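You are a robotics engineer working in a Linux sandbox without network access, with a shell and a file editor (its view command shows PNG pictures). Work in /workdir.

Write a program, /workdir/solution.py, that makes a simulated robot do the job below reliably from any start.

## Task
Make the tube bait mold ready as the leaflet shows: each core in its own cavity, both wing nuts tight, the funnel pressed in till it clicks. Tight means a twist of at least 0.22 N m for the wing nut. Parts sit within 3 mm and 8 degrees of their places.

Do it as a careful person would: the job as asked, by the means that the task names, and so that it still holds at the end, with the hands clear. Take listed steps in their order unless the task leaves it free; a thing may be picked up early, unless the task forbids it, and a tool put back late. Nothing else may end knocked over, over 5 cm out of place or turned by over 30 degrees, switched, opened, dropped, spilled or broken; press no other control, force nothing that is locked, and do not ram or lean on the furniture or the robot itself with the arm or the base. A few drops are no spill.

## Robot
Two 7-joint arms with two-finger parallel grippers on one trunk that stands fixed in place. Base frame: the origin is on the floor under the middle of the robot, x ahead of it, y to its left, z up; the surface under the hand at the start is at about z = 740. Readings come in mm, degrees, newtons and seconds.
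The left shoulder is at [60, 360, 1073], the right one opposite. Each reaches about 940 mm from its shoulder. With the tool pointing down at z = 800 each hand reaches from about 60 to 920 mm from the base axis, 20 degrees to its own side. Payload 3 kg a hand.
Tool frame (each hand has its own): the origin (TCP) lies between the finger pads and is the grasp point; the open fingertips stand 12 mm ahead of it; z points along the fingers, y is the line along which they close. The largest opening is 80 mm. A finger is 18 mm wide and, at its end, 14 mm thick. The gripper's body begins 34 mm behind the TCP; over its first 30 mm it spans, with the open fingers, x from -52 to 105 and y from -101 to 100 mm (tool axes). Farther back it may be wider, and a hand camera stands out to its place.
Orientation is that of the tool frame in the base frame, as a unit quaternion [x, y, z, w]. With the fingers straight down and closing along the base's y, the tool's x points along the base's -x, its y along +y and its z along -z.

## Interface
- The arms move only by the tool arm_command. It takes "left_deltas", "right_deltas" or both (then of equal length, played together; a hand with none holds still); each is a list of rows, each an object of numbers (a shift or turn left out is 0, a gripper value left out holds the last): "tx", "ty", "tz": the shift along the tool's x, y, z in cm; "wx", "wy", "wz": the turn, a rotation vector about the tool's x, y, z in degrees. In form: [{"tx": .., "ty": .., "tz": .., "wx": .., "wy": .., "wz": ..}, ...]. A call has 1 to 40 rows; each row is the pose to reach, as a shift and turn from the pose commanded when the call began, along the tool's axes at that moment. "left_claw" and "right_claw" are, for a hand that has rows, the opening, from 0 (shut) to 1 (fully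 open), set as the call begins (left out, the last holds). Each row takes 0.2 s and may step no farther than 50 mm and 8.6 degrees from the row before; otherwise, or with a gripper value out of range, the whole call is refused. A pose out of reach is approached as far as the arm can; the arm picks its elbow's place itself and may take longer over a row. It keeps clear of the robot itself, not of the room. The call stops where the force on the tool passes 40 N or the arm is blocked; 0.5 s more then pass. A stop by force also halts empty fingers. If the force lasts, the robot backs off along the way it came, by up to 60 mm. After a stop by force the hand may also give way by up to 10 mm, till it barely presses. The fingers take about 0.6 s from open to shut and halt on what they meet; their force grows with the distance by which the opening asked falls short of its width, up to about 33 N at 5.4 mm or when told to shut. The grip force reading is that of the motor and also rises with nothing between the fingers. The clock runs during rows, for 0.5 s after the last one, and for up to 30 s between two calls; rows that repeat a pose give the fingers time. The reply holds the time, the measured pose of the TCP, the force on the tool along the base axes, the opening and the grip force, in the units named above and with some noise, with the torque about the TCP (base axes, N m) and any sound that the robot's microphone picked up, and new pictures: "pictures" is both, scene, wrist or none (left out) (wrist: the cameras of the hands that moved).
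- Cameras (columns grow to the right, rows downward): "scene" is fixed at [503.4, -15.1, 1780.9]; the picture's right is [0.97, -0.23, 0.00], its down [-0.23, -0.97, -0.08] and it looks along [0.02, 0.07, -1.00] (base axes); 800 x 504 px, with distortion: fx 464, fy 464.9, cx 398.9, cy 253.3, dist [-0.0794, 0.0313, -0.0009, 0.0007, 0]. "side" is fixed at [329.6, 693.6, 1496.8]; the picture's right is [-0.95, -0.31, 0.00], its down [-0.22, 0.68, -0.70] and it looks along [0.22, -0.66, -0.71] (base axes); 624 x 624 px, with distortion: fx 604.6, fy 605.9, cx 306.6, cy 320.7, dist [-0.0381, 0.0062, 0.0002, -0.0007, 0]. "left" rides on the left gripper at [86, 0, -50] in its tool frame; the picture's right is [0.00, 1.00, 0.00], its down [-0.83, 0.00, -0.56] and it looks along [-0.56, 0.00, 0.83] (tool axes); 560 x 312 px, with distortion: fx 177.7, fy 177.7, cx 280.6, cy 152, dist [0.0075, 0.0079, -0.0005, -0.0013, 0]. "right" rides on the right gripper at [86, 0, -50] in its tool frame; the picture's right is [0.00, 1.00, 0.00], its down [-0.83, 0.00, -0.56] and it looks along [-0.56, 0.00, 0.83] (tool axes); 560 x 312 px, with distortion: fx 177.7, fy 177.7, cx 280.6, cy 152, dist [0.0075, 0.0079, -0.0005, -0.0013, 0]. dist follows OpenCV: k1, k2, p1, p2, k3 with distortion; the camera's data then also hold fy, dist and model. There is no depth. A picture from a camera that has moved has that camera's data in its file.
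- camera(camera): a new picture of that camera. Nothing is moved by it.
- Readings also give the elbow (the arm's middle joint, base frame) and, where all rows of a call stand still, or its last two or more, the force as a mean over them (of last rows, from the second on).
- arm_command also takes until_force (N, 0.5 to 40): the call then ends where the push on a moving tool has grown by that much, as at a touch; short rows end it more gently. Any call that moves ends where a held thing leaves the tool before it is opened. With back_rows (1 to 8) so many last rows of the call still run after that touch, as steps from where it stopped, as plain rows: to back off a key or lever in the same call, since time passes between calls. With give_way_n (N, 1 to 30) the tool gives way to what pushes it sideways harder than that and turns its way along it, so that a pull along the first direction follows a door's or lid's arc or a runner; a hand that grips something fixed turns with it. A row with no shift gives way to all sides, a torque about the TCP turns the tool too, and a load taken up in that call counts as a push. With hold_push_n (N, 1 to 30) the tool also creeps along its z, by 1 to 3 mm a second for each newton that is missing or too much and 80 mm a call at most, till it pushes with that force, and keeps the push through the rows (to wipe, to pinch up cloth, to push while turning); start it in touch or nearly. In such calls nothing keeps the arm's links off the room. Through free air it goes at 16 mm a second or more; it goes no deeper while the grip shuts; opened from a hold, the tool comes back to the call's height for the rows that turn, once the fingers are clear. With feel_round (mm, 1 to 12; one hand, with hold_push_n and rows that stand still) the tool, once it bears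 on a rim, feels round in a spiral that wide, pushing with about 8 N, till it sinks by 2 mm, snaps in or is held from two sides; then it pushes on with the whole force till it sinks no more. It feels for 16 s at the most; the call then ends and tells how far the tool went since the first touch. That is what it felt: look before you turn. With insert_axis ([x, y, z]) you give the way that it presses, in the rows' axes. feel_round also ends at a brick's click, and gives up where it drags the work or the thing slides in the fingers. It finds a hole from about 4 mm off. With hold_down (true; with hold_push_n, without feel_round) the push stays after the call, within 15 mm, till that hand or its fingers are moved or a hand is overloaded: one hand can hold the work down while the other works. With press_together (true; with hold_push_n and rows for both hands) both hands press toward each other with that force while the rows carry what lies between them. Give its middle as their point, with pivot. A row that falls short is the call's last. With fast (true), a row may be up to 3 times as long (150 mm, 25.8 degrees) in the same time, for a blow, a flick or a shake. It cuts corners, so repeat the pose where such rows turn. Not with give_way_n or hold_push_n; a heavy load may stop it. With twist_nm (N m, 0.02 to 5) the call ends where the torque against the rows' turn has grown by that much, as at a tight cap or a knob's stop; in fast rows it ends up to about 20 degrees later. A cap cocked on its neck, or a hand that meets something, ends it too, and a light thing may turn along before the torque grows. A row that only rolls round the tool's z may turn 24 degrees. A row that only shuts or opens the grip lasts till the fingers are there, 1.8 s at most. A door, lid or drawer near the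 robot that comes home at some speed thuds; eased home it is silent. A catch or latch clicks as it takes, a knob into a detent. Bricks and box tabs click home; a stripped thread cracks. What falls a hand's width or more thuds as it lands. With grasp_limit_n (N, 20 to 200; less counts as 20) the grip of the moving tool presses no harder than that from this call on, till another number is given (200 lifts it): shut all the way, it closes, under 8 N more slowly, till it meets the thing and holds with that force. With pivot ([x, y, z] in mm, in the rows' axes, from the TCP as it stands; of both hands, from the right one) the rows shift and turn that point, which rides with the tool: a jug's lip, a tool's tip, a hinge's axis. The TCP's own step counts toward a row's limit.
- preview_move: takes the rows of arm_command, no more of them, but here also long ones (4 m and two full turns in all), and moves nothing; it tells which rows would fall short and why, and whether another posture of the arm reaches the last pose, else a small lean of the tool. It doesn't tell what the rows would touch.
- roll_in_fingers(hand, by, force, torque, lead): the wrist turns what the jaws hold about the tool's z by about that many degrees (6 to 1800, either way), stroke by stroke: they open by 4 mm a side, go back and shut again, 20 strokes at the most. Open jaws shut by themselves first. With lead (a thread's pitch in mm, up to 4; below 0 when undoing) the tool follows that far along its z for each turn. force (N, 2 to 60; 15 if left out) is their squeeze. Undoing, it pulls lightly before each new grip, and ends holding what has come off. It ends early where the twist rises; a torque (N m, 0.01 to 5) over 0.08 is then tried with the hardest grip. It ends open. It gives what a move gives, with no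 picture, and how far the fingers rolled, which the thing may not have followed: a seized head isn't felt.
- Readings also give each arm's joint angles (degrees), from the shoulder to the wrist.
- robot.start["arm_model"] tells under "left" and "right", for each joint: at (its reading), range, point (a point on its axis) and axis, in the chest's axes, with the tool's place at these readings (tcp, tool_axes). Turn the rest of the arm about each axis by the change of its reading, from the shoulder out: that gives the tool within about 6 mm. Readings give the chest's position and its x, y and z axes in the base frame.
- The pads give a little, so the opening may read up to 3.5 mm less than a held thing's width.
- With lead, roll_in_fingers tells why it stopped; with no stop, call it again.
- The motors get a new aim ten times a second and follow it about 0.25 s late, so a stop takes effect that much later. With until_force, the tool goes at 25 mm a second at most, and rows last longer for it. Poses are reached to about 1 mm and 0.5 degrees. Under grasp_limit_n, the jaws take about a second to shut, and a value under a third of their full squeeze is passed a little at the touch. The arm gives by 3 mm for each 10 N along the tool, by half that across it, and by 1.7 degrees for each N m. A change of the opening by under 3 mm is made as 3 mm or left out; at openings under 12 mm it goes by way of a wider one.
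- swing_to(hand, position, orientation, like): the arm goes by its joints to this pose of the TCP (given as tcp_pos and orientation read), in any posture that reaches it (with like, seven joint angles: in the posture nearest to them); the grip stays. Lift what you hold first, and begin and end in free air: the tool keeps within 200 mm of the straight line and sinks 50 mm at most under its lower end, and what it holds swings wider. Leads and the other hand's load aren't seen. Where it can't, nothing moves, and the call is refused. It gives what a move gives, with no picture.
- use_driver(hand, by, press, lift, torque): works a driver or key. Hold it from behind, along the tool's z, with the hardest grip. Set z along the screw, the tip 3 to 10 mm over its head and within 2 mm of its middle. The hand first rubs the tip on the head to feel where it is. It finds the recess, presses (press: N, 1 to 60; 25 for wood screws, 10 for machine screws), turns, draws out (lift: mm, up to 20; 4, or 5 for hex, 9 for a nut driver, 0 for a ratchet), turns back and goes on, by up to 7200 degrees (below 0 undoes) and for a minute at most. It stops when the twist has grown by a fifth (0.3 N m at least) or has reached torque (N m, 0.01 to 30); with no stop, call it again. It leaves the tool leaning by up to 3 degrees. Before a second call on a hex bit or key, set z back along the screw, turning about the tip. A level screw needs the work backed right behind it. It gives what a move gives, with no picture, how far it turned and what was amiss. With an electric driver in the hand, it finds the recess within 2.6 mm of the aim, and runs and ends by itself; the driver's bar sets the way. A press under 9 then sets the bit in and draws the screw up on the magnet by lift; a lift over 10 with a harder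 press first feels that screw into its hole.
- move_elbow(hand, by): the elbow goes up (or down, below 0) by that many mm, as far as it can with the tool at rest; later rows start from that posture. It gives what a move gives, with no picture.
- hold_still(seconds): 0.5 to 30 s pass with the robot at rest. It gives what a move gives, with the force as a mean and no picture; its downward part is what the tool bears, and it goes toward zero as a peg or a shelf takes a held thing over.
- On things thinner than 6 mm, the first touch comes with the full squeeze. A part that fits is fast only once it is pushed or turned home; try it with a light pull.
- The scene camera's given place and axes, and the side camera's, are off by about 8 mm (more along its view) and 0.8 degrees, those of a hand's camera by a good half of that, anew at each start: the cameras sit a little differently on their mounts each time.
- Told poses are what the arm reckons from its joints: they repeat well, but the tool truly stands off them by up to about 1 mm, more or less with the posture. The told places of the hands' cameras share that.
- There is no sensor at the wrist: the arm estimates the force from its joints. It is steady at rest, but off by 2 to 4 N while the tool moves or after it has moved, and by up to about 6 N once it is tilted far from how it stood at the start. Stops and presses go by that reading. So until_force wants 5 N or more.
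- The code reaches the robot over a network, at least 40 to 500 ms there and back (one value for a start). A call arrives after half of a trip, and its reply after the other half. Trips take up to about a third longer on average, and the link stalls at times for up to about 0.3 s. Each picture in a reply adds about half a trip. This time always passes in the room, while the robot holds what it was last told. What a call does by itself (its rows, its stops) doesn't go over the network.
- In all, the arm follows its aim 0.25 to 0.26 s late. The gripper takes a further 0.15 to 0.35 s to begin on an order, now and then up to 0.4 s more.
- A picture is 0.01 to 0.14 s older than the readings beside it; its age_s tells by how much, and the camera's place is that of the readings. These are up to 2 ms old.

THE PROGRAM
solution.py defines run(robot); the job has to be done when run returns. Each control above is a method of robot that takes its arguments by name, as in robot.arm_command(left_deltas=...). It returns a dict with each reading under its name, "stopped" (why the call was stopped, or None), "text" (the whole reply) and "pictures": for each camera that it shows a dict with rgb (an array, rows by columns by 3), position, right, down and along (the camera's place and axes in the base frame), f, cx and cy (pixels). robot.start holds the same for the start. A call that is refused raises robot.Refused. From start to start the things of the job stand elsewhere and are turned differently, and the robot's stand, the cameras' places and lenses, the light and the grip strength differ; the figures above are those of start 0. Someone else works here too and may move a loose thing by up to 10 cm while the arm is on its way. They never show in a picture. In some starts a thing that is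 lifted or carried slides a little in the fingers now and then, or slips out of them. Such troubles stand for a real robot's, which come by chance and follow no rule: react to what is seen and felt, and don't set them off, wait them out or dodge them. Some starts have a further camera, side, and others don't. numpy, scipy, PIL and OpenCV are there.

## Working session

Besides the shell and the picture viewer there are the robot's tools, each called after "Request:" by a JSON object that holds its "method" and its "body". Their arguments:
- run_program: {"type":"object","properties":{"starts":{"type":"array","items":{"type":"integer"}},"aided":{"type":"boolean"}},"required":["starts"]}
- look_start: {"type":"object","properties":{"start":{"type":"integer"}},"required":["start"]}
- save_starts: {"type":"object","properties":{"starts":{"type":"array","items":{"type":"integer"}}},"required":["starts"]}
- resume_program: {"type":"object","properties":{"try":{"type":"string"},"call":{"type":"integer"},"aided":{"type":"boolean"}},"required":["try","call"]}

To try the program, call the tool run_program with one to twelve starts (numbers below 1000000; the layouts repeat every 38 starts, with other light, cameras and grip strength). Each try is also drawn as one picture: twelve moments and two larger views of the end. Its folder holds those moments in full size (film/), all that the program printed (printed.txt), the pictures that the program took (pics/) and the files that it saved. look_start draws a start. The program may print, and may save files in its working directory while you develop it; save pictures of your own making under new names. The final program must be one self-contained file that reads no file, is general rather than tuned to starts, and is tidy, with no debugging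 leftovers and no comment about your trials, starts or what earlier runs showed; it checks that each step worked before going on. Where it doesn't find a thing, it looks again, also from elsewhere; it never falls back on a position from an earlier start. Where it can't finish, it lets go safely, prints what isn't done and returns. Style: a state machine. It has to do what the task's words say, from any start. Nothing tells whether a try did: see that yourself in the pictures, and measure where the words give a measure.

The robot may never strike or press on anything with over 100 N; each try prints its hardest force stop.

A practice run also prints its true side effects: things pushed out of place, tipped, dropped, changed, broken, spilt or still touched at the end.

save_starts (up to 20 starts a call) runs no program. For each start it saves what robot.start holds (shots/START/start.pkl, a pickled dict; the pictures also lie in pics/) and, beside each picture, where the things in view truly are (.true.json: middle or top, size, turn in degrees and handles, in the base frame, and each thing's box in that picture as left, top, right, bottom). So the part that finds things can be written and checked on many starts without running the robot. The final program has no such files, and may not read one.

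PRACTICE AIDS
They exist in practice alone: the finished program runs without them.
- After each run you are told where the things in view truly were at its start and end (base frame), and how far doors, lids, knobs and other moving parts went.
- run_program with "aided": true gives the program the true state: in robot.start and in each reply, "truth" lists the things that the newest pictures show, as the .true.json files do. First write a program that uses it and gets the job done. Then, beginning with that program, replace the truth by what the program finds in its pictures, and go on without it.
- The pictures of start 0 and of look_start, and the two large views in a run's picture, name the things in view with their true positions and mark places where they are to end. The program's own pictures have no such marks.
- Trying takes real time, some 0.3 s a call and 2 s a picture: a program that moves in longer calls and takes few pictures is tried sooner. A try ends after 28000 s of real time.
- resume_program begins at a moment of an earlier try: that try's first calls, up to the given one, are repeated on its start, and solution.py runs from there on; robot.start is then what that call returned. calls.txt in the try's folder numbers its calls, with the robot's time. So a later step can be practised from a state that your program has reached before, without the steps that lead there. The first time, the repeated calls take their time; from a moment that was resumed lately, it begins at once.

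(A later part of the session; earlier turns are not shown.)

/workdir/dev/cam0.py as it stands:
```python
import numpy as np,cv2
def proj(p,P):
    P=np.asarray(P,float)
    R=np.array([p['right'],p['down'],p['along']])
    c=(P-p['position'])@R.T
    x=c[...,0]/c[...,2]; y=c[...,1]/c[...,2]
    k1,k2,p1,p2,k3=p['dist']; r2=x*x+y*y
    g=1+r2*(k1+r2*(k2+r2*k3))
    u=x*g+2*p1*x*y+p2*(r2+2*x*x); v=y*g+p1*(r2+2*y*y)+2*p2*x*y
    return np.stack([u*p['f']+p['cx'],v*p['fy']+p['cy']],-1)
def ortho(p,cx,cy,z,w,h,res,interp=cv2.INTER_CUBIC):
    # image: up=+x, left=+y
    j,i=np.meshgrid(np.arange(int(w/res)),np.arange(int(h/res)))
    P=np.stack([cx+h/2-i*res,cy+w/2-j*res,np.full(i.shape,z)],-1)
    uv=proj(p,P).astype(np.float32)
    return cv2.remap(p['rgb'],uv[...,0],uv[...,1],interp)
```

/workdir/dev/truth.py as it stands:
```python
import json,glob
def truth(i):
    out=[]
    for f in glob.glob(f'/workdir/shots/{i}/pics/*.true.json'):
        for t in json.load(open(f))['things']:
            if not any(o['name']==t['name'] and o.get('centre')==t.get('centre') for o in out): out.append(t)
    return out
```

View /workdir/view/a.png

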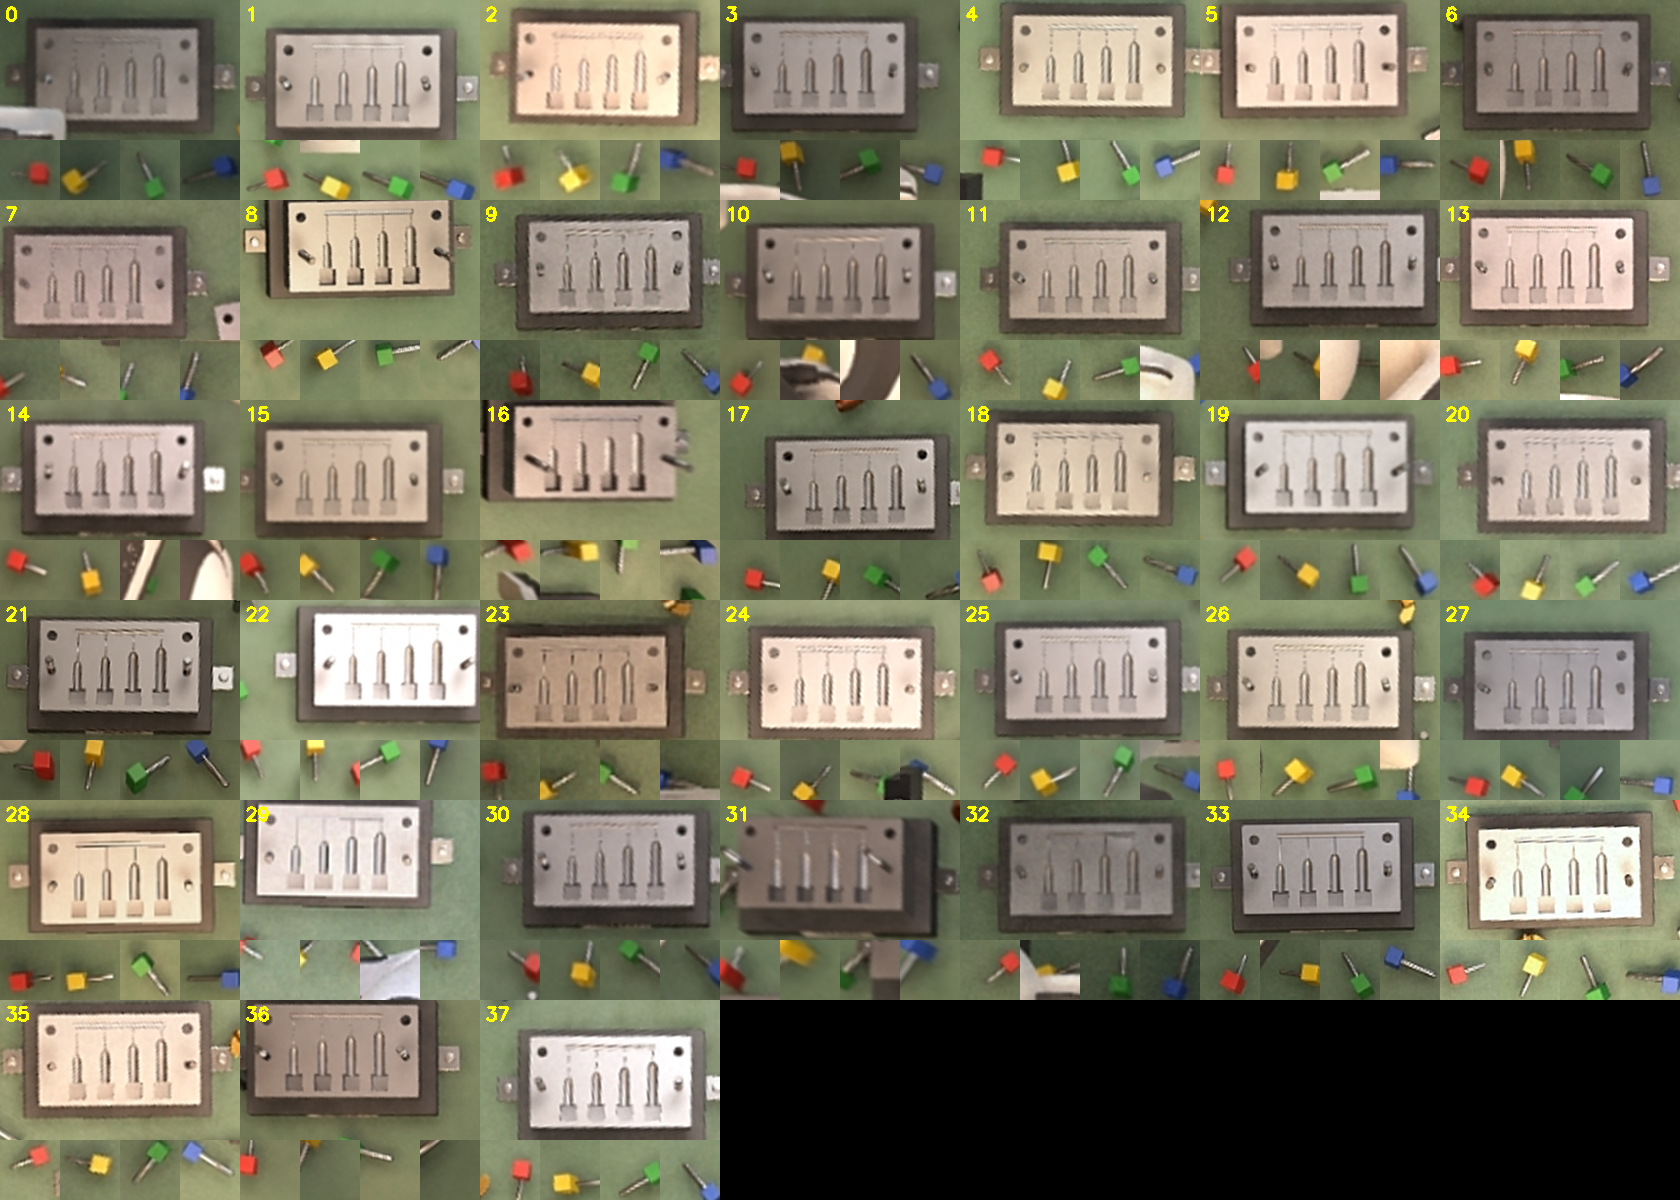

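```bash
cd /workdir; cat > dev/ba0.py <<'E'
import sys; sys.path.insert(0,'/workdir/dev')
from cam0 import *
import pickle
from scipy.optimize import least_squares
from scipy.spatial.transform import Rotation as Rot
L=pickle.load(open('/workdir/runs/004_start0/log.pkl','rb'))
def px(k,x,y):  # from the 1.5x mosaics
    return ((x%840+.5)/1.5-.5,(y%468+.5)/1.5-.5)
obs={ 'hR':{1:(1023,46),2:(309,676),3:(1128,709),4:(261,1137),5:(1213,1272)},
 'hL':{1:(1481,48),2:(523,675),3:(1383,707),4:(570,1136),5:(1174,1047)},
 'cFR':{1:(1030,95),2:(289,700),3:(1116,730),4:(245,1166),5:(1237,1283)},
 'cFL':{1:(1479,94),2:(542,698),3:(1398,728),4:(591,1164),5:(1216,1010)},
 'cNL':{2:(543,553),3:(1466,547),5:(938,1007)},
 'cNR':{2:(286,554),3:(1038,548)},
 'sL':{2:(543,605),3:(1434,671),5:(1018,1066)},
 'sR':{2:(286,605),3:(1074,675),4:(165,1065)},
 'pNL':{2:(554,546),3:(1488,506),5:(917,953)},
 'pNR':{2:(277,548),3:(1014,506)},
}
names=list(obs)
def cam(p,d):
    R=np.array([p['right'],p['down'],p['along']]); q=dict(p)
    R2=Rot.from_rotvec(d[3:],degrees=True).as_matrix()@R
    q['right'],q['down'],q['along']=R2; q['position']=p['position']+d[:3]@R
    return q
def res(x):
    d=x[:6];P=x[6:].reshape(-1,3);r=[]
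    for n,Pn in zip(names,P):
        for k,uv in obs[n].items(): r+=list(proj(cam(L[k]['pic'],d),Pn)-px(k,*uv))
    return np.r_[r,d[:3]/10,d[3:]/1]
s=least_squares(res,np.r_[np.zeros(6),np.tile([570,130,770],len(names))])
print(s.x[:6].round(2),s.fun.round(1))
for n,P in zip(names,s.x[6:].reshape(-1,3)): print(n,(P-[570,130,740]).round(1))
z=s.x[8]
ims=[ortho(cam(L[k]['pic'],s.x[:6]),570,130,z,200,120,.25)[:,:,::-1] for k in (2,3,4,5)]
cv2.imwrite('/workdir/view/a.png',np.vstack([np.hstack(ims[:2]),np.hstack(ims[2:])]))
E
python3 dev/ba0.py
```

```text
[ 0.43  3.49 -1.18 -0.71 -0.25 -0.42] [ 0.6 -0.  -0.1 -0.2 -0.1 -0.3 -0.3 -0.4  0.3  0.7 -0.4  0.2 -0.2 -0.6
  0.5  0.   0.3 -0.4  0.2 -0.  -1.7 -0.4  1.9  0.3 -0.5  1.   1.5  0.4
  1.1  0.1  1.2  0.5 -0.6  0.4 -0.   0.7 -3.4  0.7 -1.3 -1.3  0.3  0.1
 -0.2 -0.1 -0.1  0.  -0.2 -0.1  0.1 -0.  -0.5 -0.6  0.8  0.1  0.5  0.1
  0.1 -0.7 -1.6  0.4  1.1 -0.  -0.3 -0.   0.6 -0.   0.3  0.1 -0.6 -0.2
  0.3 -0.   0.   0.3 -0.1 -0.7 -0.2 -0.4]
hR [ 30.5 -69.   28.6]
hL [30.7 67.2 29. ]
cFR [ 46.2 -80.2  28.8]
cFL [46.4 79.3 28.9]
cNL [-43.7  78.8  29.1]
cNR [-43.6 -79.6  30.1]
sL [-5.5 66.7 55.7]
sR [ -5.8 -67.2  57.8]
pNL [-56.2  93.3  11.9]
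pNR [-56.1 -94.6  11.8]
```

View /workdir/view/a.png

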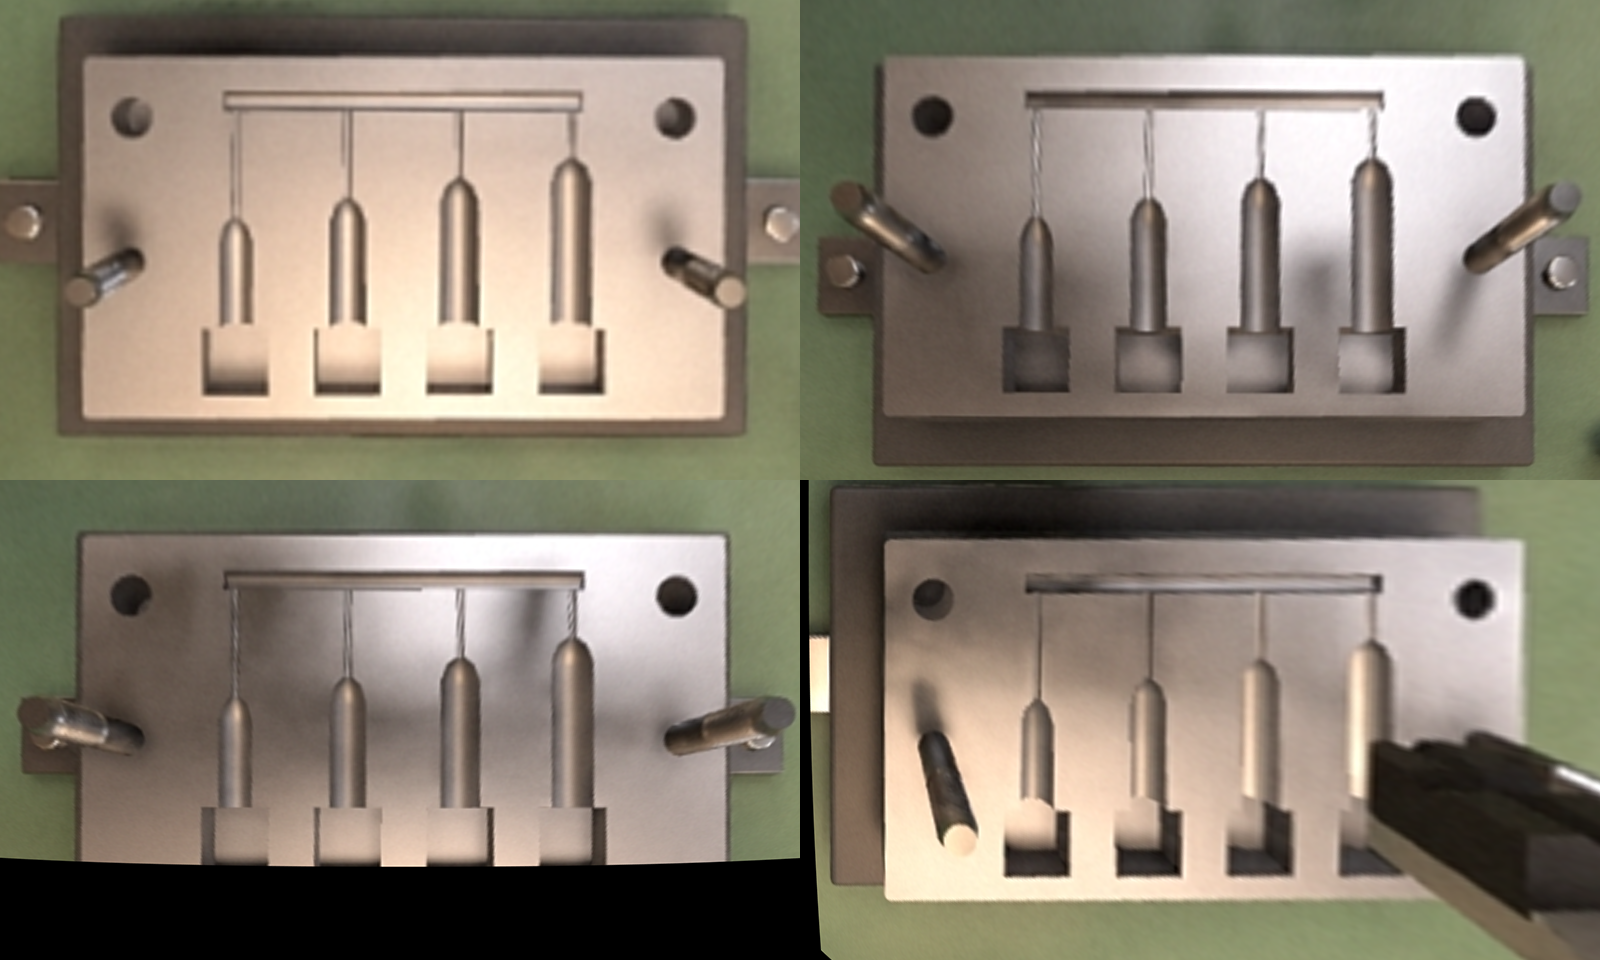

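```bash
cd /workdir; python3 - <<'E'
import sys; sys.path.insert(0,'/workdir/dev')
from truth import truth
import numpy as np
def d(p): return min(np.hypot(p[0]-60,p[1]-360),np.hypot(p[0]-60,p[1]+360))
for i in range(38):
    T=truth(i)
    r=[t['centre'][:2] for t in T if t['name']=='pin rack']
    r=r[0] if r else {1:[815,-330],22:[815,-230],36:[865,-280]}[i]
    m=np.array([r[0]-95,r[1]+260])
    dl=lambda p:round(np.hypot(p[0]-60,p[1]-360)); dr=lambda p:round(np.hypot(p[0]-60,p[1]+360))
    print(i,m,'mid',dl(m),dr(m),'holes',round(d(m+[30,68])),round(d(m+[30,-68])),[(t['name'].split()[-1],round(d(t['centre'])),(np.array(t['centre'][:2])-m).astype(int).tolist()) for t in T if d(t['centre'])>745 and t['name'] not in('pin rack','mold leaflet')], [(np.array(t['centre'][:2])-m).tolist() for t in T if 'leaf' in t['name']])
import collections
D=collections.defaultdict(list)
for i in range(38):
    T=truth(i)
    r=[t['centre'][:2] for t in T if t['name']=='pin rack']
    r=r[0] if r else {1:[815,-330],22:[815,-230],36:[865,-280]}[i]
    m=np.array([r[0]-95,r[1]+260])
    for t in T: D[t['name']].append(np.array(t['centre'][:2])-m)
for k,v in D.items(): print(k,np.min(v,0),np.max(v,0))
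E
```

```text
0 [570. 130.] mid 559 707 holes 564 617 [] []
1 [720 -70] mid 788 721 holes 777 725 [('pin', 790, [130, -281])] []
2 [670.  30.] mid 694 724 holes 692 716 [('funnel', 800, [171, -219])] [[258.0, 108.0]]
3 [620. -70.] mid 706 631 holes 690 630 [] []
4 [720. -20.] mid 762 742 holes 757 742 [('core', 818, [107, 96]), ('pin', 747, [61, -144]), ('funnel', 816, [119, -98])] []
5 [620.  80.] mid 626 712 holes 627 685 [] []
6 [570.  30.] mid 607 642 holes 600 629 [] []
7 [620. -20.] mid 677 655 holes 667 650 [('core', 792, [152, 32]), ('pin', 751, [165, -146])] []
8 [620. -20.] mid 677 655 holes 667 650 [('core', 752, [177, 232]), ('pin', 820, [191, -12])] [[336.0, -53.0]]
9 [720. -70.] mid 788 721 holes 777 725 [('core', 816, [155, 383]), ('pin', 774, [102, -152]), ('pin', 827, [164, -223]), ('nut', 810, [122, -79]), ('funnel', 855, [195, -290])] []
10 [670. 130.] mid 652 782 holes 660 706 [('core', 752, [139, 166]), ('nut', 771, [123, -9])] []
11 [720. -20.] mid 762 742 holes 757 742 [('core', 860, [150, 92]), ('pin', 869, [163, -62]), ('funnel', 826, [102, -22])] []
12 [620.  30.] mid 650 682 holes 646 672 [('pin', 761, [120, -11])] [[305.0, 51.0]]
13 [670. -20.] mid 719 698 holes 712 695 [('core', 807, [130, 57]), ('pin', 816, [204, -286]), ('funnel', 824, [164, -57])] []
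14 [620.  30.] mid 650 682 holes 646 672 [('nut', 771, [127, -41])] []
15 [670. -20.] mid 719 698 holes 712 695 [('pin', 792, [164, -171]), ('pin', 800, [107, 15]), ('funnel', 784, [119, 92])] []
16 [570. -20.] mid 636 613 holes 624 605 [] [[306.0, 108.0]]
17 [670. -20.] mid 719 698 holes 712 695 [('pin', 818, [173, 142]), ('pin', 800, [189, -379]), ('nut', 805, [188, -237]), ('funnel', 788, [99, 3])] []
18 [620. -20.] mid 677 655 holes 667 650 [('core', 755, [177, 216]), ('core', 759, [133, -30]), ('pin', 830, [205, -17])] [[326.0, -12.0]]
19 [770.  30.] mid 783 810 holes 785 807 [('core', 826, [93, 137]), ('funnel', 847, [137, -399])] []
20 [720. -70.] mid 788 721 holes 777 725 [('core', 847, [132, 131]), ('nut', 884, [159, 43]), ('nut', 752, [86, -386]), ('funnel', 818, [124, -55])] []
21 [620. -20.] mid 677 655 holes 667 650 [('core', 759, [111, 26])] []
22 [720  30] mid 738 767 holes 738 761 [('core', 766, [68, 93]), ('core', 776, [93, 144])] []
23 [670. -20.] mid 719 698 holes 712 695 [('funnel', 798, [181, -233])] []
24 [620.  30.] mid 650 682 holes 646 672 [] []
25 [620. -20.] mid 677 655 holes 667 650 [('core', 756, [128, -27])] []
26 [720.  30.] mid 738 767 holes 738 761 [('pin', 796, [100, -152]), ('nut', 807, [86, -83])] []
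27 [670.  80.] mid 671 752 holes 674 728 [('pin', 772, [108, -3])] []
28 [620.  30.] mid 650 682 holes 646 672 [('pin', 771, [142, -72])] []
29 [670. -20.] mid 719 698 holes 712 695 [('pin', 769, [89, -19]), ('pin', 773, [120, 127])] []
30 [620.  80.] mid 626 712 holes 627 685 [('core', 791, [166, -33]), ('pin', 756, [124, -42])] []
31 [620. -20.] mid 677 655 holes 667 650 [('nut', 764, [161, -86])] [[317.0, -18.0]]
32 [670.  80.] mid 671 752 holes 674 728 [('half', 790, [132, 9])] []
33 [570.  80.] mid 582 674 holes 580 642 [] [[320.0, 50.0]]
34 [720. -70.] mid 788 721 holes 777 725 [('core', 747, [71, -137]), ('pin', 821, [100, 20])] []
35 [720.  80.] mid 717 793 holes 722 773 [('pin', 818, [105, -9]), ('nut', 749, [21, -129])] []
36 [770 -20] mid 805 787 holes 803 788 [('core', 870, [119, 115]), ('funnel', 803, [92, -375])] []
37 [670.  30.] mid 694 724 holes 692 716 [('core', 755, [115, 121]), ('pin', 873, [241, -195])] []
mold core [-197. -137.] [177. 418.]
dowel pin [-214. -439.] [241. 157.]
upper mold half [-148. -433.] [132.   9.]
wing nut [-194. -436.] [189. 249.]
sprue funnel [-220. -448.] [195.  92.]
pin rack [  95. -260.] [  95. -260.]
mold leaflet [258. -53.] [336. 108.]
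```

```bash
cd /workdir; cat > dev/base1.py <<'E'
import math, pickle
import numpy as np, cv2
from scipy.spatial.transform import Rotation as Rot
np.set_printoptions(suppress=True, precision=2, linewidth=200)
def pose(p, R):
    T = np.eye(4); T[:3,:3] = R; T[:3,3] = p; return T
def Rz(d): return Rot.from_euler('z', d, degrees=True).as_matrix()
def Ry(d): return Rot.from_euler('y', d, degrees=True).as_matrix()
def Rx(d): return Rot.from_euler('x', d, degrees=True).as_matrix()
DOWN = np.diag([-1., 1., -1.])
def down(yaw=0, pitch=0, roll=0): return Rz(yaw) @ DOWN @ Ry(pitch) @ Rx(roll)
KNOWN=('clock','left_','right_','chest','left joints','right joints','pictures')
class X:
    def __init__(s, robot):
        s.r = robot; s.last = dict(robot.start); s.log = []; s.cmd={h:s.T(h) for h in('left','right')}; s.truth=robot.start.get('truth')
    def T(s, h):
        return pose(s.last[h+'_tcp_pos'], Rot.from_quat(s.last[h+'_orientation']).as_matrix())
    def took(s, h, r, tag='', G=None):
        s.last.update(r)
        if tag is not None:
            e=''
            if G is not None: e='err %s %s'%(s.T(h)[:3,3]-G[:3,3], Rot.from_matrix(s.T(h)[:3,:3]@G[:3,:3].T).as_rotvec(degrees=True))
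            print(tag, r['clock'], r[h+'_tcp_pos'], e, 'F',r[h+'_wrist_force'],'M',r[h+'_wrist_torque'],'w',r[h+'_grip_width'],r[h+'_grasp_force'],'q',np.round(r[h+'_joint angles']).astype(int), [l for l in r['text'].split('\n') if not l.startswith(KNOWN)] or '')
        return r
    def row(s,p,rv): return dict(zip(('tx','ty','tz','wx','wy','wz'), map(float,[*(np.array(p)/10), *rv])))
    def rows(s, h, G, mm=45, deg=8):
        D = np.linalg.inv(s.cmd[h]) @ G
        rv = Rot.from_matrix(D[:3,:3]).as_rotvec(degrees=True)
        n = max(1, math.ceil(np.linalg.norm(D[:3,3])/mm), math.ceil(np.linalg.norm(rv)/deg))
        return [s.row(D[:3,3]*k/n, rv*k/n) for k in range(1,n+1)]
    def play(s,h,rows,claw=None,tag='',G=None,**kw):
        a = {h+'_deltas': rows}
        if claw is not None: a[h+'_claw'] = claw/80
        r = s.took(h,s.r.arm_command(**a, **kw), tag, G)
        w=rows[-1]
        s.cmd[h]=s.cmd[h]@pose([w['tx']*10,w['ty']*10,w['tz']*10],Rot.from_rotvec([w['wx'],w['wy'],w['wz']],degrees=True).as_matrix())
        if r['stopped'] or 'hold_push_n' in kw or 'give_way_n' in kw or np.linalg.norm(s.cmd[h][:3,3]-s.T(h)[:3,3])>8: s.cmd[h]=s.T(h)
        return r
    def go(s, h, p, R=None, claw=None, mm=45, deg=8, still=0, tag=None, **kw):
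        R=s.cmd[h][:3,:3] if R is None else R
        while True:
            rows = s.rows(h, pose(p,R), mm, deg)
            more = len(rows)+still > 40
            r = s.play(h,(rows+[rows[-1]]*still)[:40],claw,tag,pose(p,R),**kw)
            if not more or r['stopped']: return r
    def by(s,h,d,**kw): return s.go(h,s.cmd[h][:3,3]+d,**kw)
    def grip(s,h,w,tag='grip',**kw): return s.play(h,[s.row([0,0,0],[0,0,0])]*2,w,tag,**kw)
    def exact(s,h,p,R,n=2,tag=None):
        s.go(h,p,R,still=1,tag=tag)
        for k in range(n):
            M=s.T(h); C=s.cmd[h]
            s.play(h,s.rows(h,pose(C[:3,3]+p-M[:3,3],R@M[:3,:3].T@C[:3,:3]))*2,None,tag,pose(p,R))
    def pic(s, c, tag=''):
        r = s.r.camera(camera=c)
        s.truth=r.get('truth')
        s.log.append(dict(tag=tag, cam=c, pic=r['pictures'][c], truth=r.get('truth'), read={k:v for k,v in s.last.items() if k not in('pictures','truth')}))
        pickle.dump(s.log, open('log.pkl','wb'))
        return r
    def things(s,n): return [t for t in s.truth if t['name']==n]
    def show(s,n):
        for t in s.things(n): print('    truth',n,t['centre'],t['size'],'yaw',t['yaw'],'tilt',t['tilt'],t['foot_top_z'])
E
cat dev/base1.py - > solution.py <<'E'
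def run(robot):
    x = X(robot); h='left'
    x.go('right',[450,-400,1050],down())
    x.exact(h,np.array([570,300,800.]),down(0),3,'ex')
    x.exact(h,np.array([570,301,800.]),down(0),2,'ex')
    x.exact(h,np.array([480,420,790.]),down(90),3,'ex')
    x.go(h,[500,400,790],down(0),claw=0)
    x.go(h,[500,400,740],mm=10,until_force=6,tag='touch0')
    for yaw,pitch in((0,-20),(0,-30),(0,-45),(-90,30),(-90,45),(-90,55),(-90,65),(-90,80)):
        x.by(h,[0,0,70]); x.go(h,[520,400,830],down(yaw,pitch),claw=40,tag='  at')
        x.go(h,[520,400,740],mm=10,until_force=6,tag='touch%d'%pitch)
        if pitch in(55,-45): x.pic('side')
    x.by(h,[0,0,150]); x.go(h,[600,300,900],down(0),tag='back')
    print(robot.preview_move(left_deltas=x.rows(h,pose([880,100,770],down(0)))))
    print(robot.preview_move(left_deltas=x.rows(h,pose([780,100,770],down(0)))))
    print(robot.preview_move(left_deltas=[x.row([0,0,0],[0,0,-170])]))
E
```

```text
(no output)
```

Request:
{"method": "run_program", "body": {"starts": [0], "aided": true}}

```text
start 0: the program ran to its end; ended at 79 s after 45 calls; force stops 0; side effects: none; picture: runs/005_start0/film.png
truly, at the start (base frame, mm): mold core middle [747.0, 138.0, 751.0], turned -3.0 degrees; mold core middle [671.0, 266.0, 751.0], turned -146.0 degrees; mold core middle [715.0, 84.0, 751.0], turned -67.0 degrees; mold core middle [676.0, 356.0, 751.0], turned 18.0 degrees; dowel pin middle [579.0, -48.0, 753.0], turned -130.0 degrees; dowel pin middle [356.0, -71.0, 753.0], turned -152.0 degrees; upper mold half middle [489.0, -163.0, 763.0], turned -174.0 degrees; wing nut middle [753.0, -128.0, 748.0], turned -39.0 degrees; wing nut middle [505.0, -6.0, 748.0], turned -158.0 degrees; sprue funnel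 middle [403.0, 118.0, 751.0], turned -116.0 degrees; pin rack middle [665.0, -130.0, 748.0], turned -90.0 degrees
truly, at the end (base frame, mm): mold core middle [747.0, 138.0, 751.0], turned -3.0 degrees; mold core middle [671.0, 266.0, 751.0], turned -146.0 degrees; mold core middle [715.0, 84.0, 751.0], turned -67.0 degrees; mold core middle [676.0, 356.0, 751.0], turned 18.0 degrees; dowel pin middle [579.0, -48.0, 753.0], turned -130.0 degrees; dowel pin middle [356.0, -71.0, 753.0], turned -152.0 degrees; upper mold half middle [489.0, -163.0, 763.0], turned -174.0 degrees; wing nut middle [753.0, -128.0, 748.0], turned -39.0 degrees; wing nut middle [505.0, -6.0, 748.0], turned -158.0 degrees; sprue funnel middle [403.0, 118.0, 751.0], turned -116.0 degrees; mold leaflet middle [902.0, 141.0, 873.0], turned -83.0 degrees
0, -128.0, 748.0], 'size': [40.0, 16.0, 22.0], 'yaw': -39.0, 'tilt': 90, 'foot_top_z': [740.0, 756.0]}, {'name': 'wing nut', 'centre': [505.0, -6.0, 748.0], 'size': [40.0, 16.0, 22.0], 'yaw': -158.0, 'tilt': 90, 'foot_top_z': [740.0, 756.0]}, {'name': 'sprue funnel', 'centre': [403.0, 118.0, 751.0], 'size': [26.0, 26.0, 34.0], 'yaw': -116.0, 'tilt': 73, 'foot_top_z': [733.0, 768.0]}, {'name': 'mold leaflet', 'centre': [902.0, 141.0, 873.0], 'size': [420.0, 193.0, 265.0], 'yaw': -83.0, 'tilt': 0, 'foot_top_z': [740.0, 1005.0]}], 'pictures': {}}
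{'stopped': None, 'text': 'left hand would fall short: row 1 (row 1: joint 7 at its end (1 is at the shoulder); short by 2.0 mm and 11.0 degrees; another posture of the arm reaches the last pose)', 'left hand would fall short': 'row 1 (row 1: joint 7 at its end (1 is at the shoulder); short by 2.0 mm and 11.0 degrees; another posture of the arm reaches the last pose)', 'truth': [{'name': 'mold core', 'centre': [747.0, 138.0, 751.0], 'size': [16.0, 40.0, 23.0], 'yaw': -3.0, 'tilt': 0, 'foot_top_z': [740.0, 763.0]}, {'name': 'mold core', 'centre': [671.0, 266.0, 751.0], 'size': [16.0, 45.0, 23.0], 'yaw': -146.0, 'tilt': 0, 'foot_top_z': [740.0, 763.0]}, {'name': 'mold core', 'centre': [715.0, 84.0, 751.0], 'size': [16.0, 50.0, 23.0], 'yaw': -67.0, 'tilt': 0, 'foot_top_z': [740.0, 763.0]}, {'name': 'mold core', 'centre': [676.0, 356.0, 751.0], 'size': [16.0, 55.0, 23.0], 'yaw': 18.0, 'tilt': 0, 'foot_top_z': [740.0, 763.0]}, {'name': 'dowel pin', 'centre': [579.0, -48.0, 753.0], 'size': [10.0, 10.0, 26.0], 'yaw': -130.0, 'tilt': 0, 'foot_top_z': [740.0, 766.0]}, {'name': 'dowel pin', 'centre': [356.0, -71.0, 753.0], 'size': [10.0, 10.0, 26.0], 'yaw': -152.0, 'tilt': 0, 'foot_top_z': [740.0, 766.0]}, {'name': 'upper mold half', 'centre': [489.0, -163.0, 763.0], 'size': [160.0, 90.0, 46.0], 'yaw': -174.0, 'tilt': 0, 'foot_top_z': [740.0, 786.0]}, {'name': 'wing nut', 'centre': [753.0, -128.0, 748.0], 'size': [40.0, 16.0, 22.0], 'yaw': -39.0, 'tilt': 90, 'foot_top_z': [740.0, 756.0]}, {'name': 'wing nut', 'centre': [505.0, -6.0, 748.0], 'size': [40.0, 16.0, 22.0], 'yaw': -158.0, 'tilt': 90, 'foot_top_z': [740.0, 756.0]}, {'name': 'sprue funnel', 'centre': [403.0, 118.0, 751.0], 'size': [26.0, 26.0, 34.0], 'yaw': -116.0, 'tilt': 73, 'foot_top_z': [733.0, 768.0]}, {'name': 'mold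 leaflet', 'centre': [902.0, 141.0, 873.0], 'size': [420.0, 193.0, 265.0], 'yaw': -83.0, 'tilt': 0, 'foot_top_z': [740.0, 1005.0]}], 'pictures': {}}
```

```bash
cd /workdir; d=$(ls -d runs/* | tail -1); echo $d; cut -c1-900 $d/printed.txt; ls $d/pics | grep png
```

```text
runs/005_start0
ex 4.2 [569.8, 300.1, 799.5] err [-0.2  0.1 -0.5] [0.   0.11 0.  ] F [0.0, 0.5, -0.5] M [-0.02, -0.1, -0.02] w 80.0 0.0 q [  5  24   2 134  -2  23   8] 
ex 5.3 [569.9, 299.9, 800.6] err [-0.1 -0.1  0.6] [0. 0. 0.] F [-0.2, 0.2, -1.0] M [-0.03, -0.13, -0.03] w 80.0 0.0 q [  5  23   2 134  -2  23   8] 
ex 6.4 [569.9, 299.9, 800.5] err [-0.1 -0.1  0.5] [0. 0. 0.] F [0.0, 0.2, -0.9] M [-0.03, -0.12, -0.02] w 80.0 0.1 q [  5  23   2 134  -2  23   8] 
ex 7.5 [569.9, 299.8, 799.4] err [-0.1 -0.2 -0.6] [0. 0. 0.] F [-0.6, 0.3, -0.4] M [-0.03, -0.18, -0.04] w 80.0 0.1 q [  5  24   2 134  -2  22   8] 
ex 8.7 [570.2, 300.7, 799.7] err [ 0.2 -0.3 -0.3] [0. 0. 0.] F [-0.4, 0.2, -0.5] M [-0.01, -0.14, -0.08] w 80.0 0.0 q [  5  24   2 134  -2  22   8] 
ex 9.8 [569.9, 300.7, 800.5] err [-0.1 -0.3  0.5] [0. 0. 0.] F [-0.4, 0.7, -0.9] M [-0.02, -0.16, -0.11] w 80.0 0.1 q [  5  24   2 134  -2  23   8] 
ex 10.9 [570.3, 301.7, 799.2] err [ 0.3  0.7 -0.8] [0. 0. 0.] F [-0.5, 1.2, -0.5] M [-0.12, -0.17, -0.03] w 80.0 0.0 q [  5  24   2 134  -2  22   8] 
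ex 14.2 [479.7, 419.8, 790.3] err [-0.3 -0.2  0.3] [-0.   -0.16 -0.16] F [0.5, -1.2, -0.2] M [0.21, -0.12, -0.01] w 80.0 0.0 q [ 12  17 -16 150  20  14  67] 
ex 15.3 [479.7, 419.7, 790.1] err [-0.3 -0.3  0.1] [-0.   -0.16 -0.16] F [0.5, -1.1, -0.2] M [0.2, -0.11, -0.02] w 80.0 0.1 q [ 12  18 -16 150  20  14  67] 
ex 16.4 [480.6, 420.3, 789.8] err [ 0.6  0.3 -0.2] [0.08 0.4  0.4 ] F [-0.5, -0.8, -0.5] M [0.04, -0.06, -0.04] w 80.0 0.1 q [ 12  18 -16 149  19  15  68] 
ex 17.5 [480.6, 420.3, 789.8] err [ 0.6  0.3 -0.2] [-0.   -0.16 -0.16] F [0.0, -0.9, -0.8] M [0.06, 0.04, -0.06] w 80.0 0.0 q [ 12  18 -16 150  20  14  67] 
touch0 23.2 [500.0, 399.7, 752.3] err [ 0.  -0.3 12.3] [ 0.   -0.11  0.11] F [0.0, 0.1, -0.3] M [0.14, -0.03, -0.01] w 0.0 25.3 q [ -6  25   0 145  -1   9  -4] ["stopped in row 5 (left hand): the force on the tool changed by as much as was asked; the commanded pose now lies on the row's line, as far along as the tool got"]
  at 25.7 [520.3, 400.3, 829.4] err [ 0.3  0.3 -0.6] [-0.25  0.19  0.07] F [0.5, -0.9, -0.5] M [0.11, 0.09, -0.06] w 40.0 0.1 q [-16  15  12 155   5  -9 -10] 
touch-20 29.8 [519.8, 400.3, 754.4] err [-0.2  0.3 14.4] [-0.23  0.3  -0.04] F [0.7, -0.5, 2.0] M [0.15, 0.1, 0.14] w 40.0 0.1 q [-14  30   8 150   5 -20 -12] ["stopped in row 10 (left hand): the force on the tool changed by as much as was asked; the commanded pose now lies on the row's line, as far along as the tool got"]
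  at 32.8 [520.8, 399.5, 830.0] err [ 0.8 -0.5  0. ] [ 0.11 -0.13  0.03] F [0.3, -1.3, 0.9] M [0.13, 0.02, 0.12] w 40.0 0.0 q [-19  20  13 158   1 -27  -9] 
touch-30 36.0 [520.7, 400.1, 789.5] err [ 0.7  0.1 49.5] [ 0.14 -0.13 -0.08] F [0.5, -3.1, 1.5] M [0.34, 0.05, 0.21] w 40.0 0.0 q [-16  28   9 155   0 -33  -9] ['left hand out of reach, approached as far as the arm can: row 5 (row 5: joint 6 at its end (1 is at the shoulder); short by 9.0 mm and 0.0 degrees)']
  at 38.2 [521.6, 400.1, 849.5] err [ 1.6  0.1 19.5] [ 0.15  9.83 -0.06] F [1.0, -1.2, 1.8] M [-0.01, 0.1, 0.05] w 40.0 0.0 q [-23  18  17 160   0 -33  -9] ['left hand out of reach, approached as far as the arm can: row 1 (row 1: joint 6 at its end (1 is at the shoulder); short by 5.0 mm and 2.0 degrees)']
touch-45 39.3 [522.0, 400.5, 844.3] err [  2.    0.5 104.3] [0.08 0.47 0.14] F [0.9, -2.5, 1.7] M [0.2, 0.14, 0.28] w 40.0 0.1 q [-23  19  16 160   1 -33 -10] ['left hand out of reach, approached as far as the arm can: row 1 (row 1: joint 6 at its end (1 is at the shoulder); short by 5.0 mm and 0.0 degrees)']
  at 44.2 [519.9, 400.3, 830.5] err [-0.1  0.3  0.5] [-0.18 -0.09 -0.28] F [0.3, 0.6, -1.6] M [0.16, -0.23, 0.08] w 40.0 0.0 q [-38  20  39 138 -65  48 -36] 
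touch30 48.3 [519.8, 399.5, 755.0] err [-0.2 -0.5 15. ] [-0.34 -0.14 -0.12] F [-0.1, -1.1, 1.3] M [0.08, -0.07, 0.14] w 40.0 0.0 q [-33  33  33 134 -77  48 -26] ["stopped in row 9 (left hand): the force on the tool changed by as much as was asked; the commanded pose now lies on the row's line, as far along as the tool got"]
  at 50.5 [520.2, 400.1, 830.0] err [0.2 0.1 0. ] [0.08 0.15 0.06] F [1.4, -0.8, -2.4] M [0.26, -0.2, 0.1] w 40.0 0.0 q [-28  24  36 135 -71  64 -27] 
touch45 54.6 [520.5, 399.9, 754.8] err [ 0.5 -0.1 14.8] [ 0.18  0.11 -0.04] F [0.5, -1.7, -1.2] M [0.16, -0.39, 0.07] w 40.0 0.1 q [-24  37  31 130 -80  65 -19] ["stopped in row 10 (left hand): the force on the tool changed by as much as was asked; the commanded pose now lies on the row's line, as far along as the tool got"]
  at 56.8 [519.1, 400.7, 830.3] err [-0.9  0.7  0.3] [-0.02 -0.11  0.03] F [2.7, -2.0, -3.3] M [0.43, -0.18, 0.2] w 40.0 0.1 q [-22  27  33 132 -74  74 -22] 
touch55 60.8 [519.9, 400.9, 756.4] err [-0.1  0.9 16.4] [-0.17 -0.11  0.03] F [1.4, -2.5, -2.8] M [0.41, -0.23, 0.17] w 40.0 0.1 q [-19  39  29 128 -81  75 -16] ["stopped in row 9 (left hand): the force on the tool changed by as much as was asked; the commanded pose now lies on the row's line, as far along as the tool got"]
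  at 63.4 [519.2, 399.3, 830.3] err [-0.8 -0.7  0.3] [0.18 0.27 0.17] F [2.0, -2.8, -4.1] M [0.54, -0.32, 0.18] w 40.0 0.1 q [-15  32  30 129 -76  85 -19] 
touch65 66.9 [519.9, 400.0, 768.3] err [-0.1  0.  28.3] [0.11 0.21 0.13] F [1.2, -2.0, -2.5] M [0.34, -0.41, 0.13] w 40.0 0.0 q [-13  42  28 125 -80  86 -14] ["stopped in row 7 (left hand): the force on the tool changed by as much as was asked; the commanded pose now lies on the row's line, as far along as the tool got"]
  at 69.9 [519.0, 399.5, 829.5] err [-1.  -0.5 -0.5] [-0.33 -0.27 -0.44] F [3.7, -2.3, -2.8] M [0.35, -0.51, 0.46] w 40.0 0.1 q [ -6  39  26 125 -79 100 -15] 
touch80 72.8 [519.7, 399.8, 782.7] err [-0.3 -0.2 42.7] [-0.55 -0.27 -0.44] F [2.9, -2.8, -2.3] M [0.36, -0.35, 0.38] w 40.0 0.0 q [ -5  46  24 121 -81  99 -12] ["stopped in row 6 (left hand): the force on the tool changed by as much as was asked; the commanded pose now lies on the row's line, as far along as the tool got"]
back 78.2 [600.3, 299.0, 899.0] err [ 0.3 -1.  -1. ] [0.46 0.11 0.23] F [0.5, 0.8, -0.8] M [-0.06, 0.05, 0.0] w 40.0 0.0 q [-30  17  36 128 -17  39  19] 
{'stopped': None, 'text': 'left hand would fall short: row 8, 9 (row 8: the arm is stretched; short by 25.0 mm and 0.0 degrees; no clear posture reaches the last pose from here)', 'left hand would fall short': 'row 8, 9 (row 8: the arm is stretched; short by 25.0 mm and 0.0 degrees; no clear posture reaches the last pose from here)', 'truth': [{'name': 'mold core', 'centre': [747.0, 138.0, 751.0], 'size': [16.0, 40.0, 23.0], 'yaw': -3.0, 'tilt': 0, 'foot_top_z': [740.0, 763.0]}, {'name': 'mold core', 'centre': [671.0, 266.0, 751.0], 'size': [16.0, 45.0, 23.0], 'yaw': -146.0, 'tilt': 0, 'foot_top_z': [740.0, 763.0]}, {'name': 'mold core', 'centre': [715.0, 84.0, 751.0], 'size':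 [16.0, 50.0, 23.0], 'yaw': -67.0, 'tilt': 0, 'foot_top_z': [740.0, 763.0]}, {'name': 'mold core', 'centre': [676.0, 356.0, 751.0], 'size': [16.0, 55.0, 23.0], 'yaw': 18.0, 'tilt': 0, 'foot_top_z': [740.0, 763.0]}, 
{'stopped': None, 'text': 'every row is in reach', 'every row is in reach': '', 'truth': [{'name': 'mold core', 'centre': [747.0, 138.0, 751.0], 'size': [16.0, 40.0, 23.0], 'yaw': -3.0, 'tilt': 0, 'foot_top_z': [740.0, 763.0]}, {'name': 'mold core', 'centre': [671.0, 266.0, 751.0], 'size': [16.0, 45.0, 23.0], 'yaw': -146.0, 'tilt': 0, 'foot_top_z': [740.0, 763.0]}, {'name': 'mold core', 'centre': [715.0, 84.0, 751.0], 'size': [16.0, 50.0, 23.0], 'yaw': -67.0, 'tilt': 0, 'foot_top_z': [740.0, 763.0]}, {'name': 'mold core', 'centre': [676.0, 356.0, 751.0], 'size': [16.0, 55.0, 23.0], 'yaw': 18.0, 'tilt': 0, 'foot_top_z': [740.0, 763.0]}, {'name': 'dowel pin', 'centre': [579.0, -48.0, 753.0], 'size': [10.0, 10.0, 26.0], 'yaw': -130.0, 'tilt': 0, 'foot_top_z': [740.0, 766.0]}, {'name': 'dowel pin', 'centre': [356.0, -71.0, 753.0], 'size': [10.0, 10.0, 26.0], 'yaw': -152.0, 'tilt': 0, 'foot_t
{'stopped': None, 'text': 'left hand would fall short: row 1 (row 1: joint 7 at its end (1 is at the shoulder); short by 2.0 mm and 11.0 degrees; another posture of the arm reaches the last pose)', 'left hand would fall short': 'row 1 (row 1: joint 7 at its end (1 is at the shoulder); short by 2.0 mm and 11.0 degrees; another posture of the arm reaches the last pose)', 'truth': [{'name': 'mold core', 'centre': [747.0, 138.0, 751.0], 'size': [16.0, 40.0, 23.0], 'yaw': -3.0, 'tilt': 0, 'foot_top_z': [740.0, 763.0]}, {'name': 'mold core', 'centre': [671.0, 266.0, 751.0], 'size': [16.0, 45.0, 23.0], 'yaw': -146.0, 'tilt': 0, 'foot_top_z': [740.0, 763.0]}, {'name': 'mold core', 'centre':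 [715.0, 84.0, 751.0], 'size': [16.0, 50.0, 23.0], 'yaw': -67.0, 'tilt': 0, 'foot_top_z': [740.0, 763.0]}, {'name': 'mold core', 'centre': [676.0, 356.0, 751.0], 'size': [16.0, 55.0, 23.0], 'yaw': 18.0, 'tilt'
000_left.png
000_right.png
000_scene.png
000_side.png
030_side.png
044_side.png
```

```bash
cd /workdir; cat >> dev/base1.py <<'E'
_f=open('out.txt','w')
def print(*a):
    _f.write(' '.join(map(str,a))+'\n'); _f.flush()
def wrap(a): return (a+180)%360-180
E
cat > dev/show.py <<'E'
import sys,pickle,cv2,numpy as np,glob
# show.py run idx... [--crop x0,y0,x1,y1] [--s scale] [--c cols]
a=sys.argv[1:]; crop=None; sc=1.; cols=3
while '--crop' in a: i=a.index('--crop'); crop=list(map(int,a[i+1].split(','))); del a[i:i+2]
while '--s' in a: i=a.index('--s'); sc=float(a[i+1]); del a[i:i+2]
while '--c' in a: i=a.index('--c'); cols=int(a[i+1]); del a[i:i+2]
d=sorted(glob.glob('/workdir/runs/%s*'%a[0]))[-1] if a[0]!='last' else sorted(glob.glob('/workdir/runs/*'))[-1]
L=pickle.load(open(d+'/log.pkl','rb'))
idx=[int(k) for k in a[1:]] or range(len(L))
ims=[]
for k in idx:
    im=L[k]['pic']['rgb'][:,:,::-1]
    if im.shape[1]!=560: im=cv2.resize(im,(560,312))
    if crop: im=im[crop[1]:crop[3],crop[0]:crop[2]]
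    im=cv2.resize(im,None,fx=sc,fy=sc,interpolation=cv2.INTER_CUBIC); cv2.putText(im,f"{k} {L[k]['tag']}",(4,14),0,.5,(0,255,255),1); ims.append(im)
while len(ims)%cols: ims.append(np.zeros_like(ims[0]))
cv2.imwrite('/workdir/view/a.png',np.vstack([np.hstack(ims[j:j+cols]) for j in range(0,len(ims),cols)]))
E
cat dev/base1.py - > solution.py <<'E'
def run(robot):
    x = X(robot); h='left'
    x.go('right',[450,-400,1050],down())
    m=np.array([570,130.,0])
    T0=x.truth
    cores=sorted([t for t in T0 if t['name']=='mold core'],key=lambda t:t['size'][1])
    for k,t in enumerate(cores):
        c=np.array(t['centre'])-Rz(t['yaw'])@[0,t['size'][1]/2-8,0]
        flip=0 if abs(t['yaw'])<=90 else 180
        R=down(wrap(t['yaw']+flip))
        x.go(h,[c[0],c[1],860],R,claw=40); x.go(h,[c[0],c[1],800]); x.pic(h,'core pre')
        x.go(h,[c[0],c[1],765.5],tag='at core'); x.pic(h,'core at'); x.grip(h,0); x.by(h,[0,0,90],tag='lifted'); x.pic(h,'core held')
        p=m+[-31,42-28*k,0]
        x.go(h,p+[0,0,850],down(wrap(-90+flip))); x.go(h,p+[0,0,800],still=1,tag='hover'); x.pic(h,'core hover')
        x.go(h,p+[0,0,780],mm=5,until_force=6,tag='down'); x.pic(h,'core down')
        x.grip(h,30); x.by(h,[0,0,60]); x.pic(h,'core after'); x.show('mold core')
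    for t,u in zip([t for t in T0 if t['name']=='dowel pin'],(68,-68)):
        c=t['centre']
        x.go(h,[c[0],c[1],860],down(0),claw=40); x.go(h,[c[0],c[1],800]); x.pic(h,'pin pre')
        x.go(h,[c[0],c[1],767],tag='at pin'); x.pic(h,'pin at'); x.grip(h,0); x.by(h,[0,0,90],tag='lifted'); x.pic(h,'pin held')
        p=m+[30,u,0]
        x.go(h,p+[0,0,850]); x.go(h,p+[0,0,802],still=1,tag='hover'); x.pic(h,'pin hover')
        x.go(h,p+[0,0,780],mm=5,until_force=6,tag='down'); x.pic(h,'pin down')
        x.play(h,[x.row([0,0,0],[0,0,0])]*2,hold_push_n=12,feel_round=4,tag='feel'); x.pic(h,'pin felt')
        x.grip(h,30); x.by(h,[0,0,60]); x.pic(h,'pin after'); x.show('dowel pin')
E
```

```text
(no output)
```

Request:
{"method": "run_program", "body": {"starts": [0], "aided": true}}

```text
start 0: the program ran to its end; ended at 124 s after 101 calls; force stops 0; side effects: none; picture: runs/006_start0/film.png
truly, at the start (base frame, mm): mold core middle [747.0, 138.0, 751.0], turned -3.0 degrees; mold core middle [671.0, 266.0, 751.0], turned -146.0 degrees; mold core middle [715.0, 84.0, 751.0], turned -67.0 degrees; mold core middle [676.0, 356.0, 751.0], turned 18.0 degrees; dowel pin middle [579.0, -48.0, 753.0], turned -130.0 degrees; dowel pin middle [356.0, -71.0, 753.0], turned -152.0 degrees; upper mold half middle [489.0, -163.0, 763.0], turned -174.0 degrees; wing nut middle [753.0, -128.0, 748.0], turned -39.0 degrees; wing nut middle [505.0, -6.0, 748.0], turned -158.0 degrees; sprue funnel middle [403.0, 118.0, 751.0], turned -116.0 degrees; pin rack middle [665.0, -130.0, 748.0], turned -90.0 degrees
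truly, at the end (base frame, mm): mold core middle [747.0, 139.0, 751.0], turned -3.0 degrees; mold core middle [554.0, 144.0, 771.0], turned -90.0 degrees; mold core middle [556.0, 116.0, 771.0], turned -90.0 degrees; mold core middle [559.0, 88.0, 771.0], turned -90.0 degrees; dowel pin middle [600.0, 198.0, 770.0], turned -125.0 degrees; dowel pin middle [600.0, 62.0, 770.0], turned -149.0 degrees; upper mold half middle [489.0, -163.0, 763.0], turned -174.0 degrees; wing nut middle [753.0, -128.0, 748.0], turned -39.0 degrees; wing nut middle [505.0, -6.0, 748.0], turned -158.0 degrees; sprue funnel middle [403.0, 118.0, 751.0], turned -116.0 degrees; pin rack middle [665.0, -130.0, 748.0], turned -90.0 degrees; mold leaflet middle [902.0, 141.0, 873.0], turned -83.0 degrees
```

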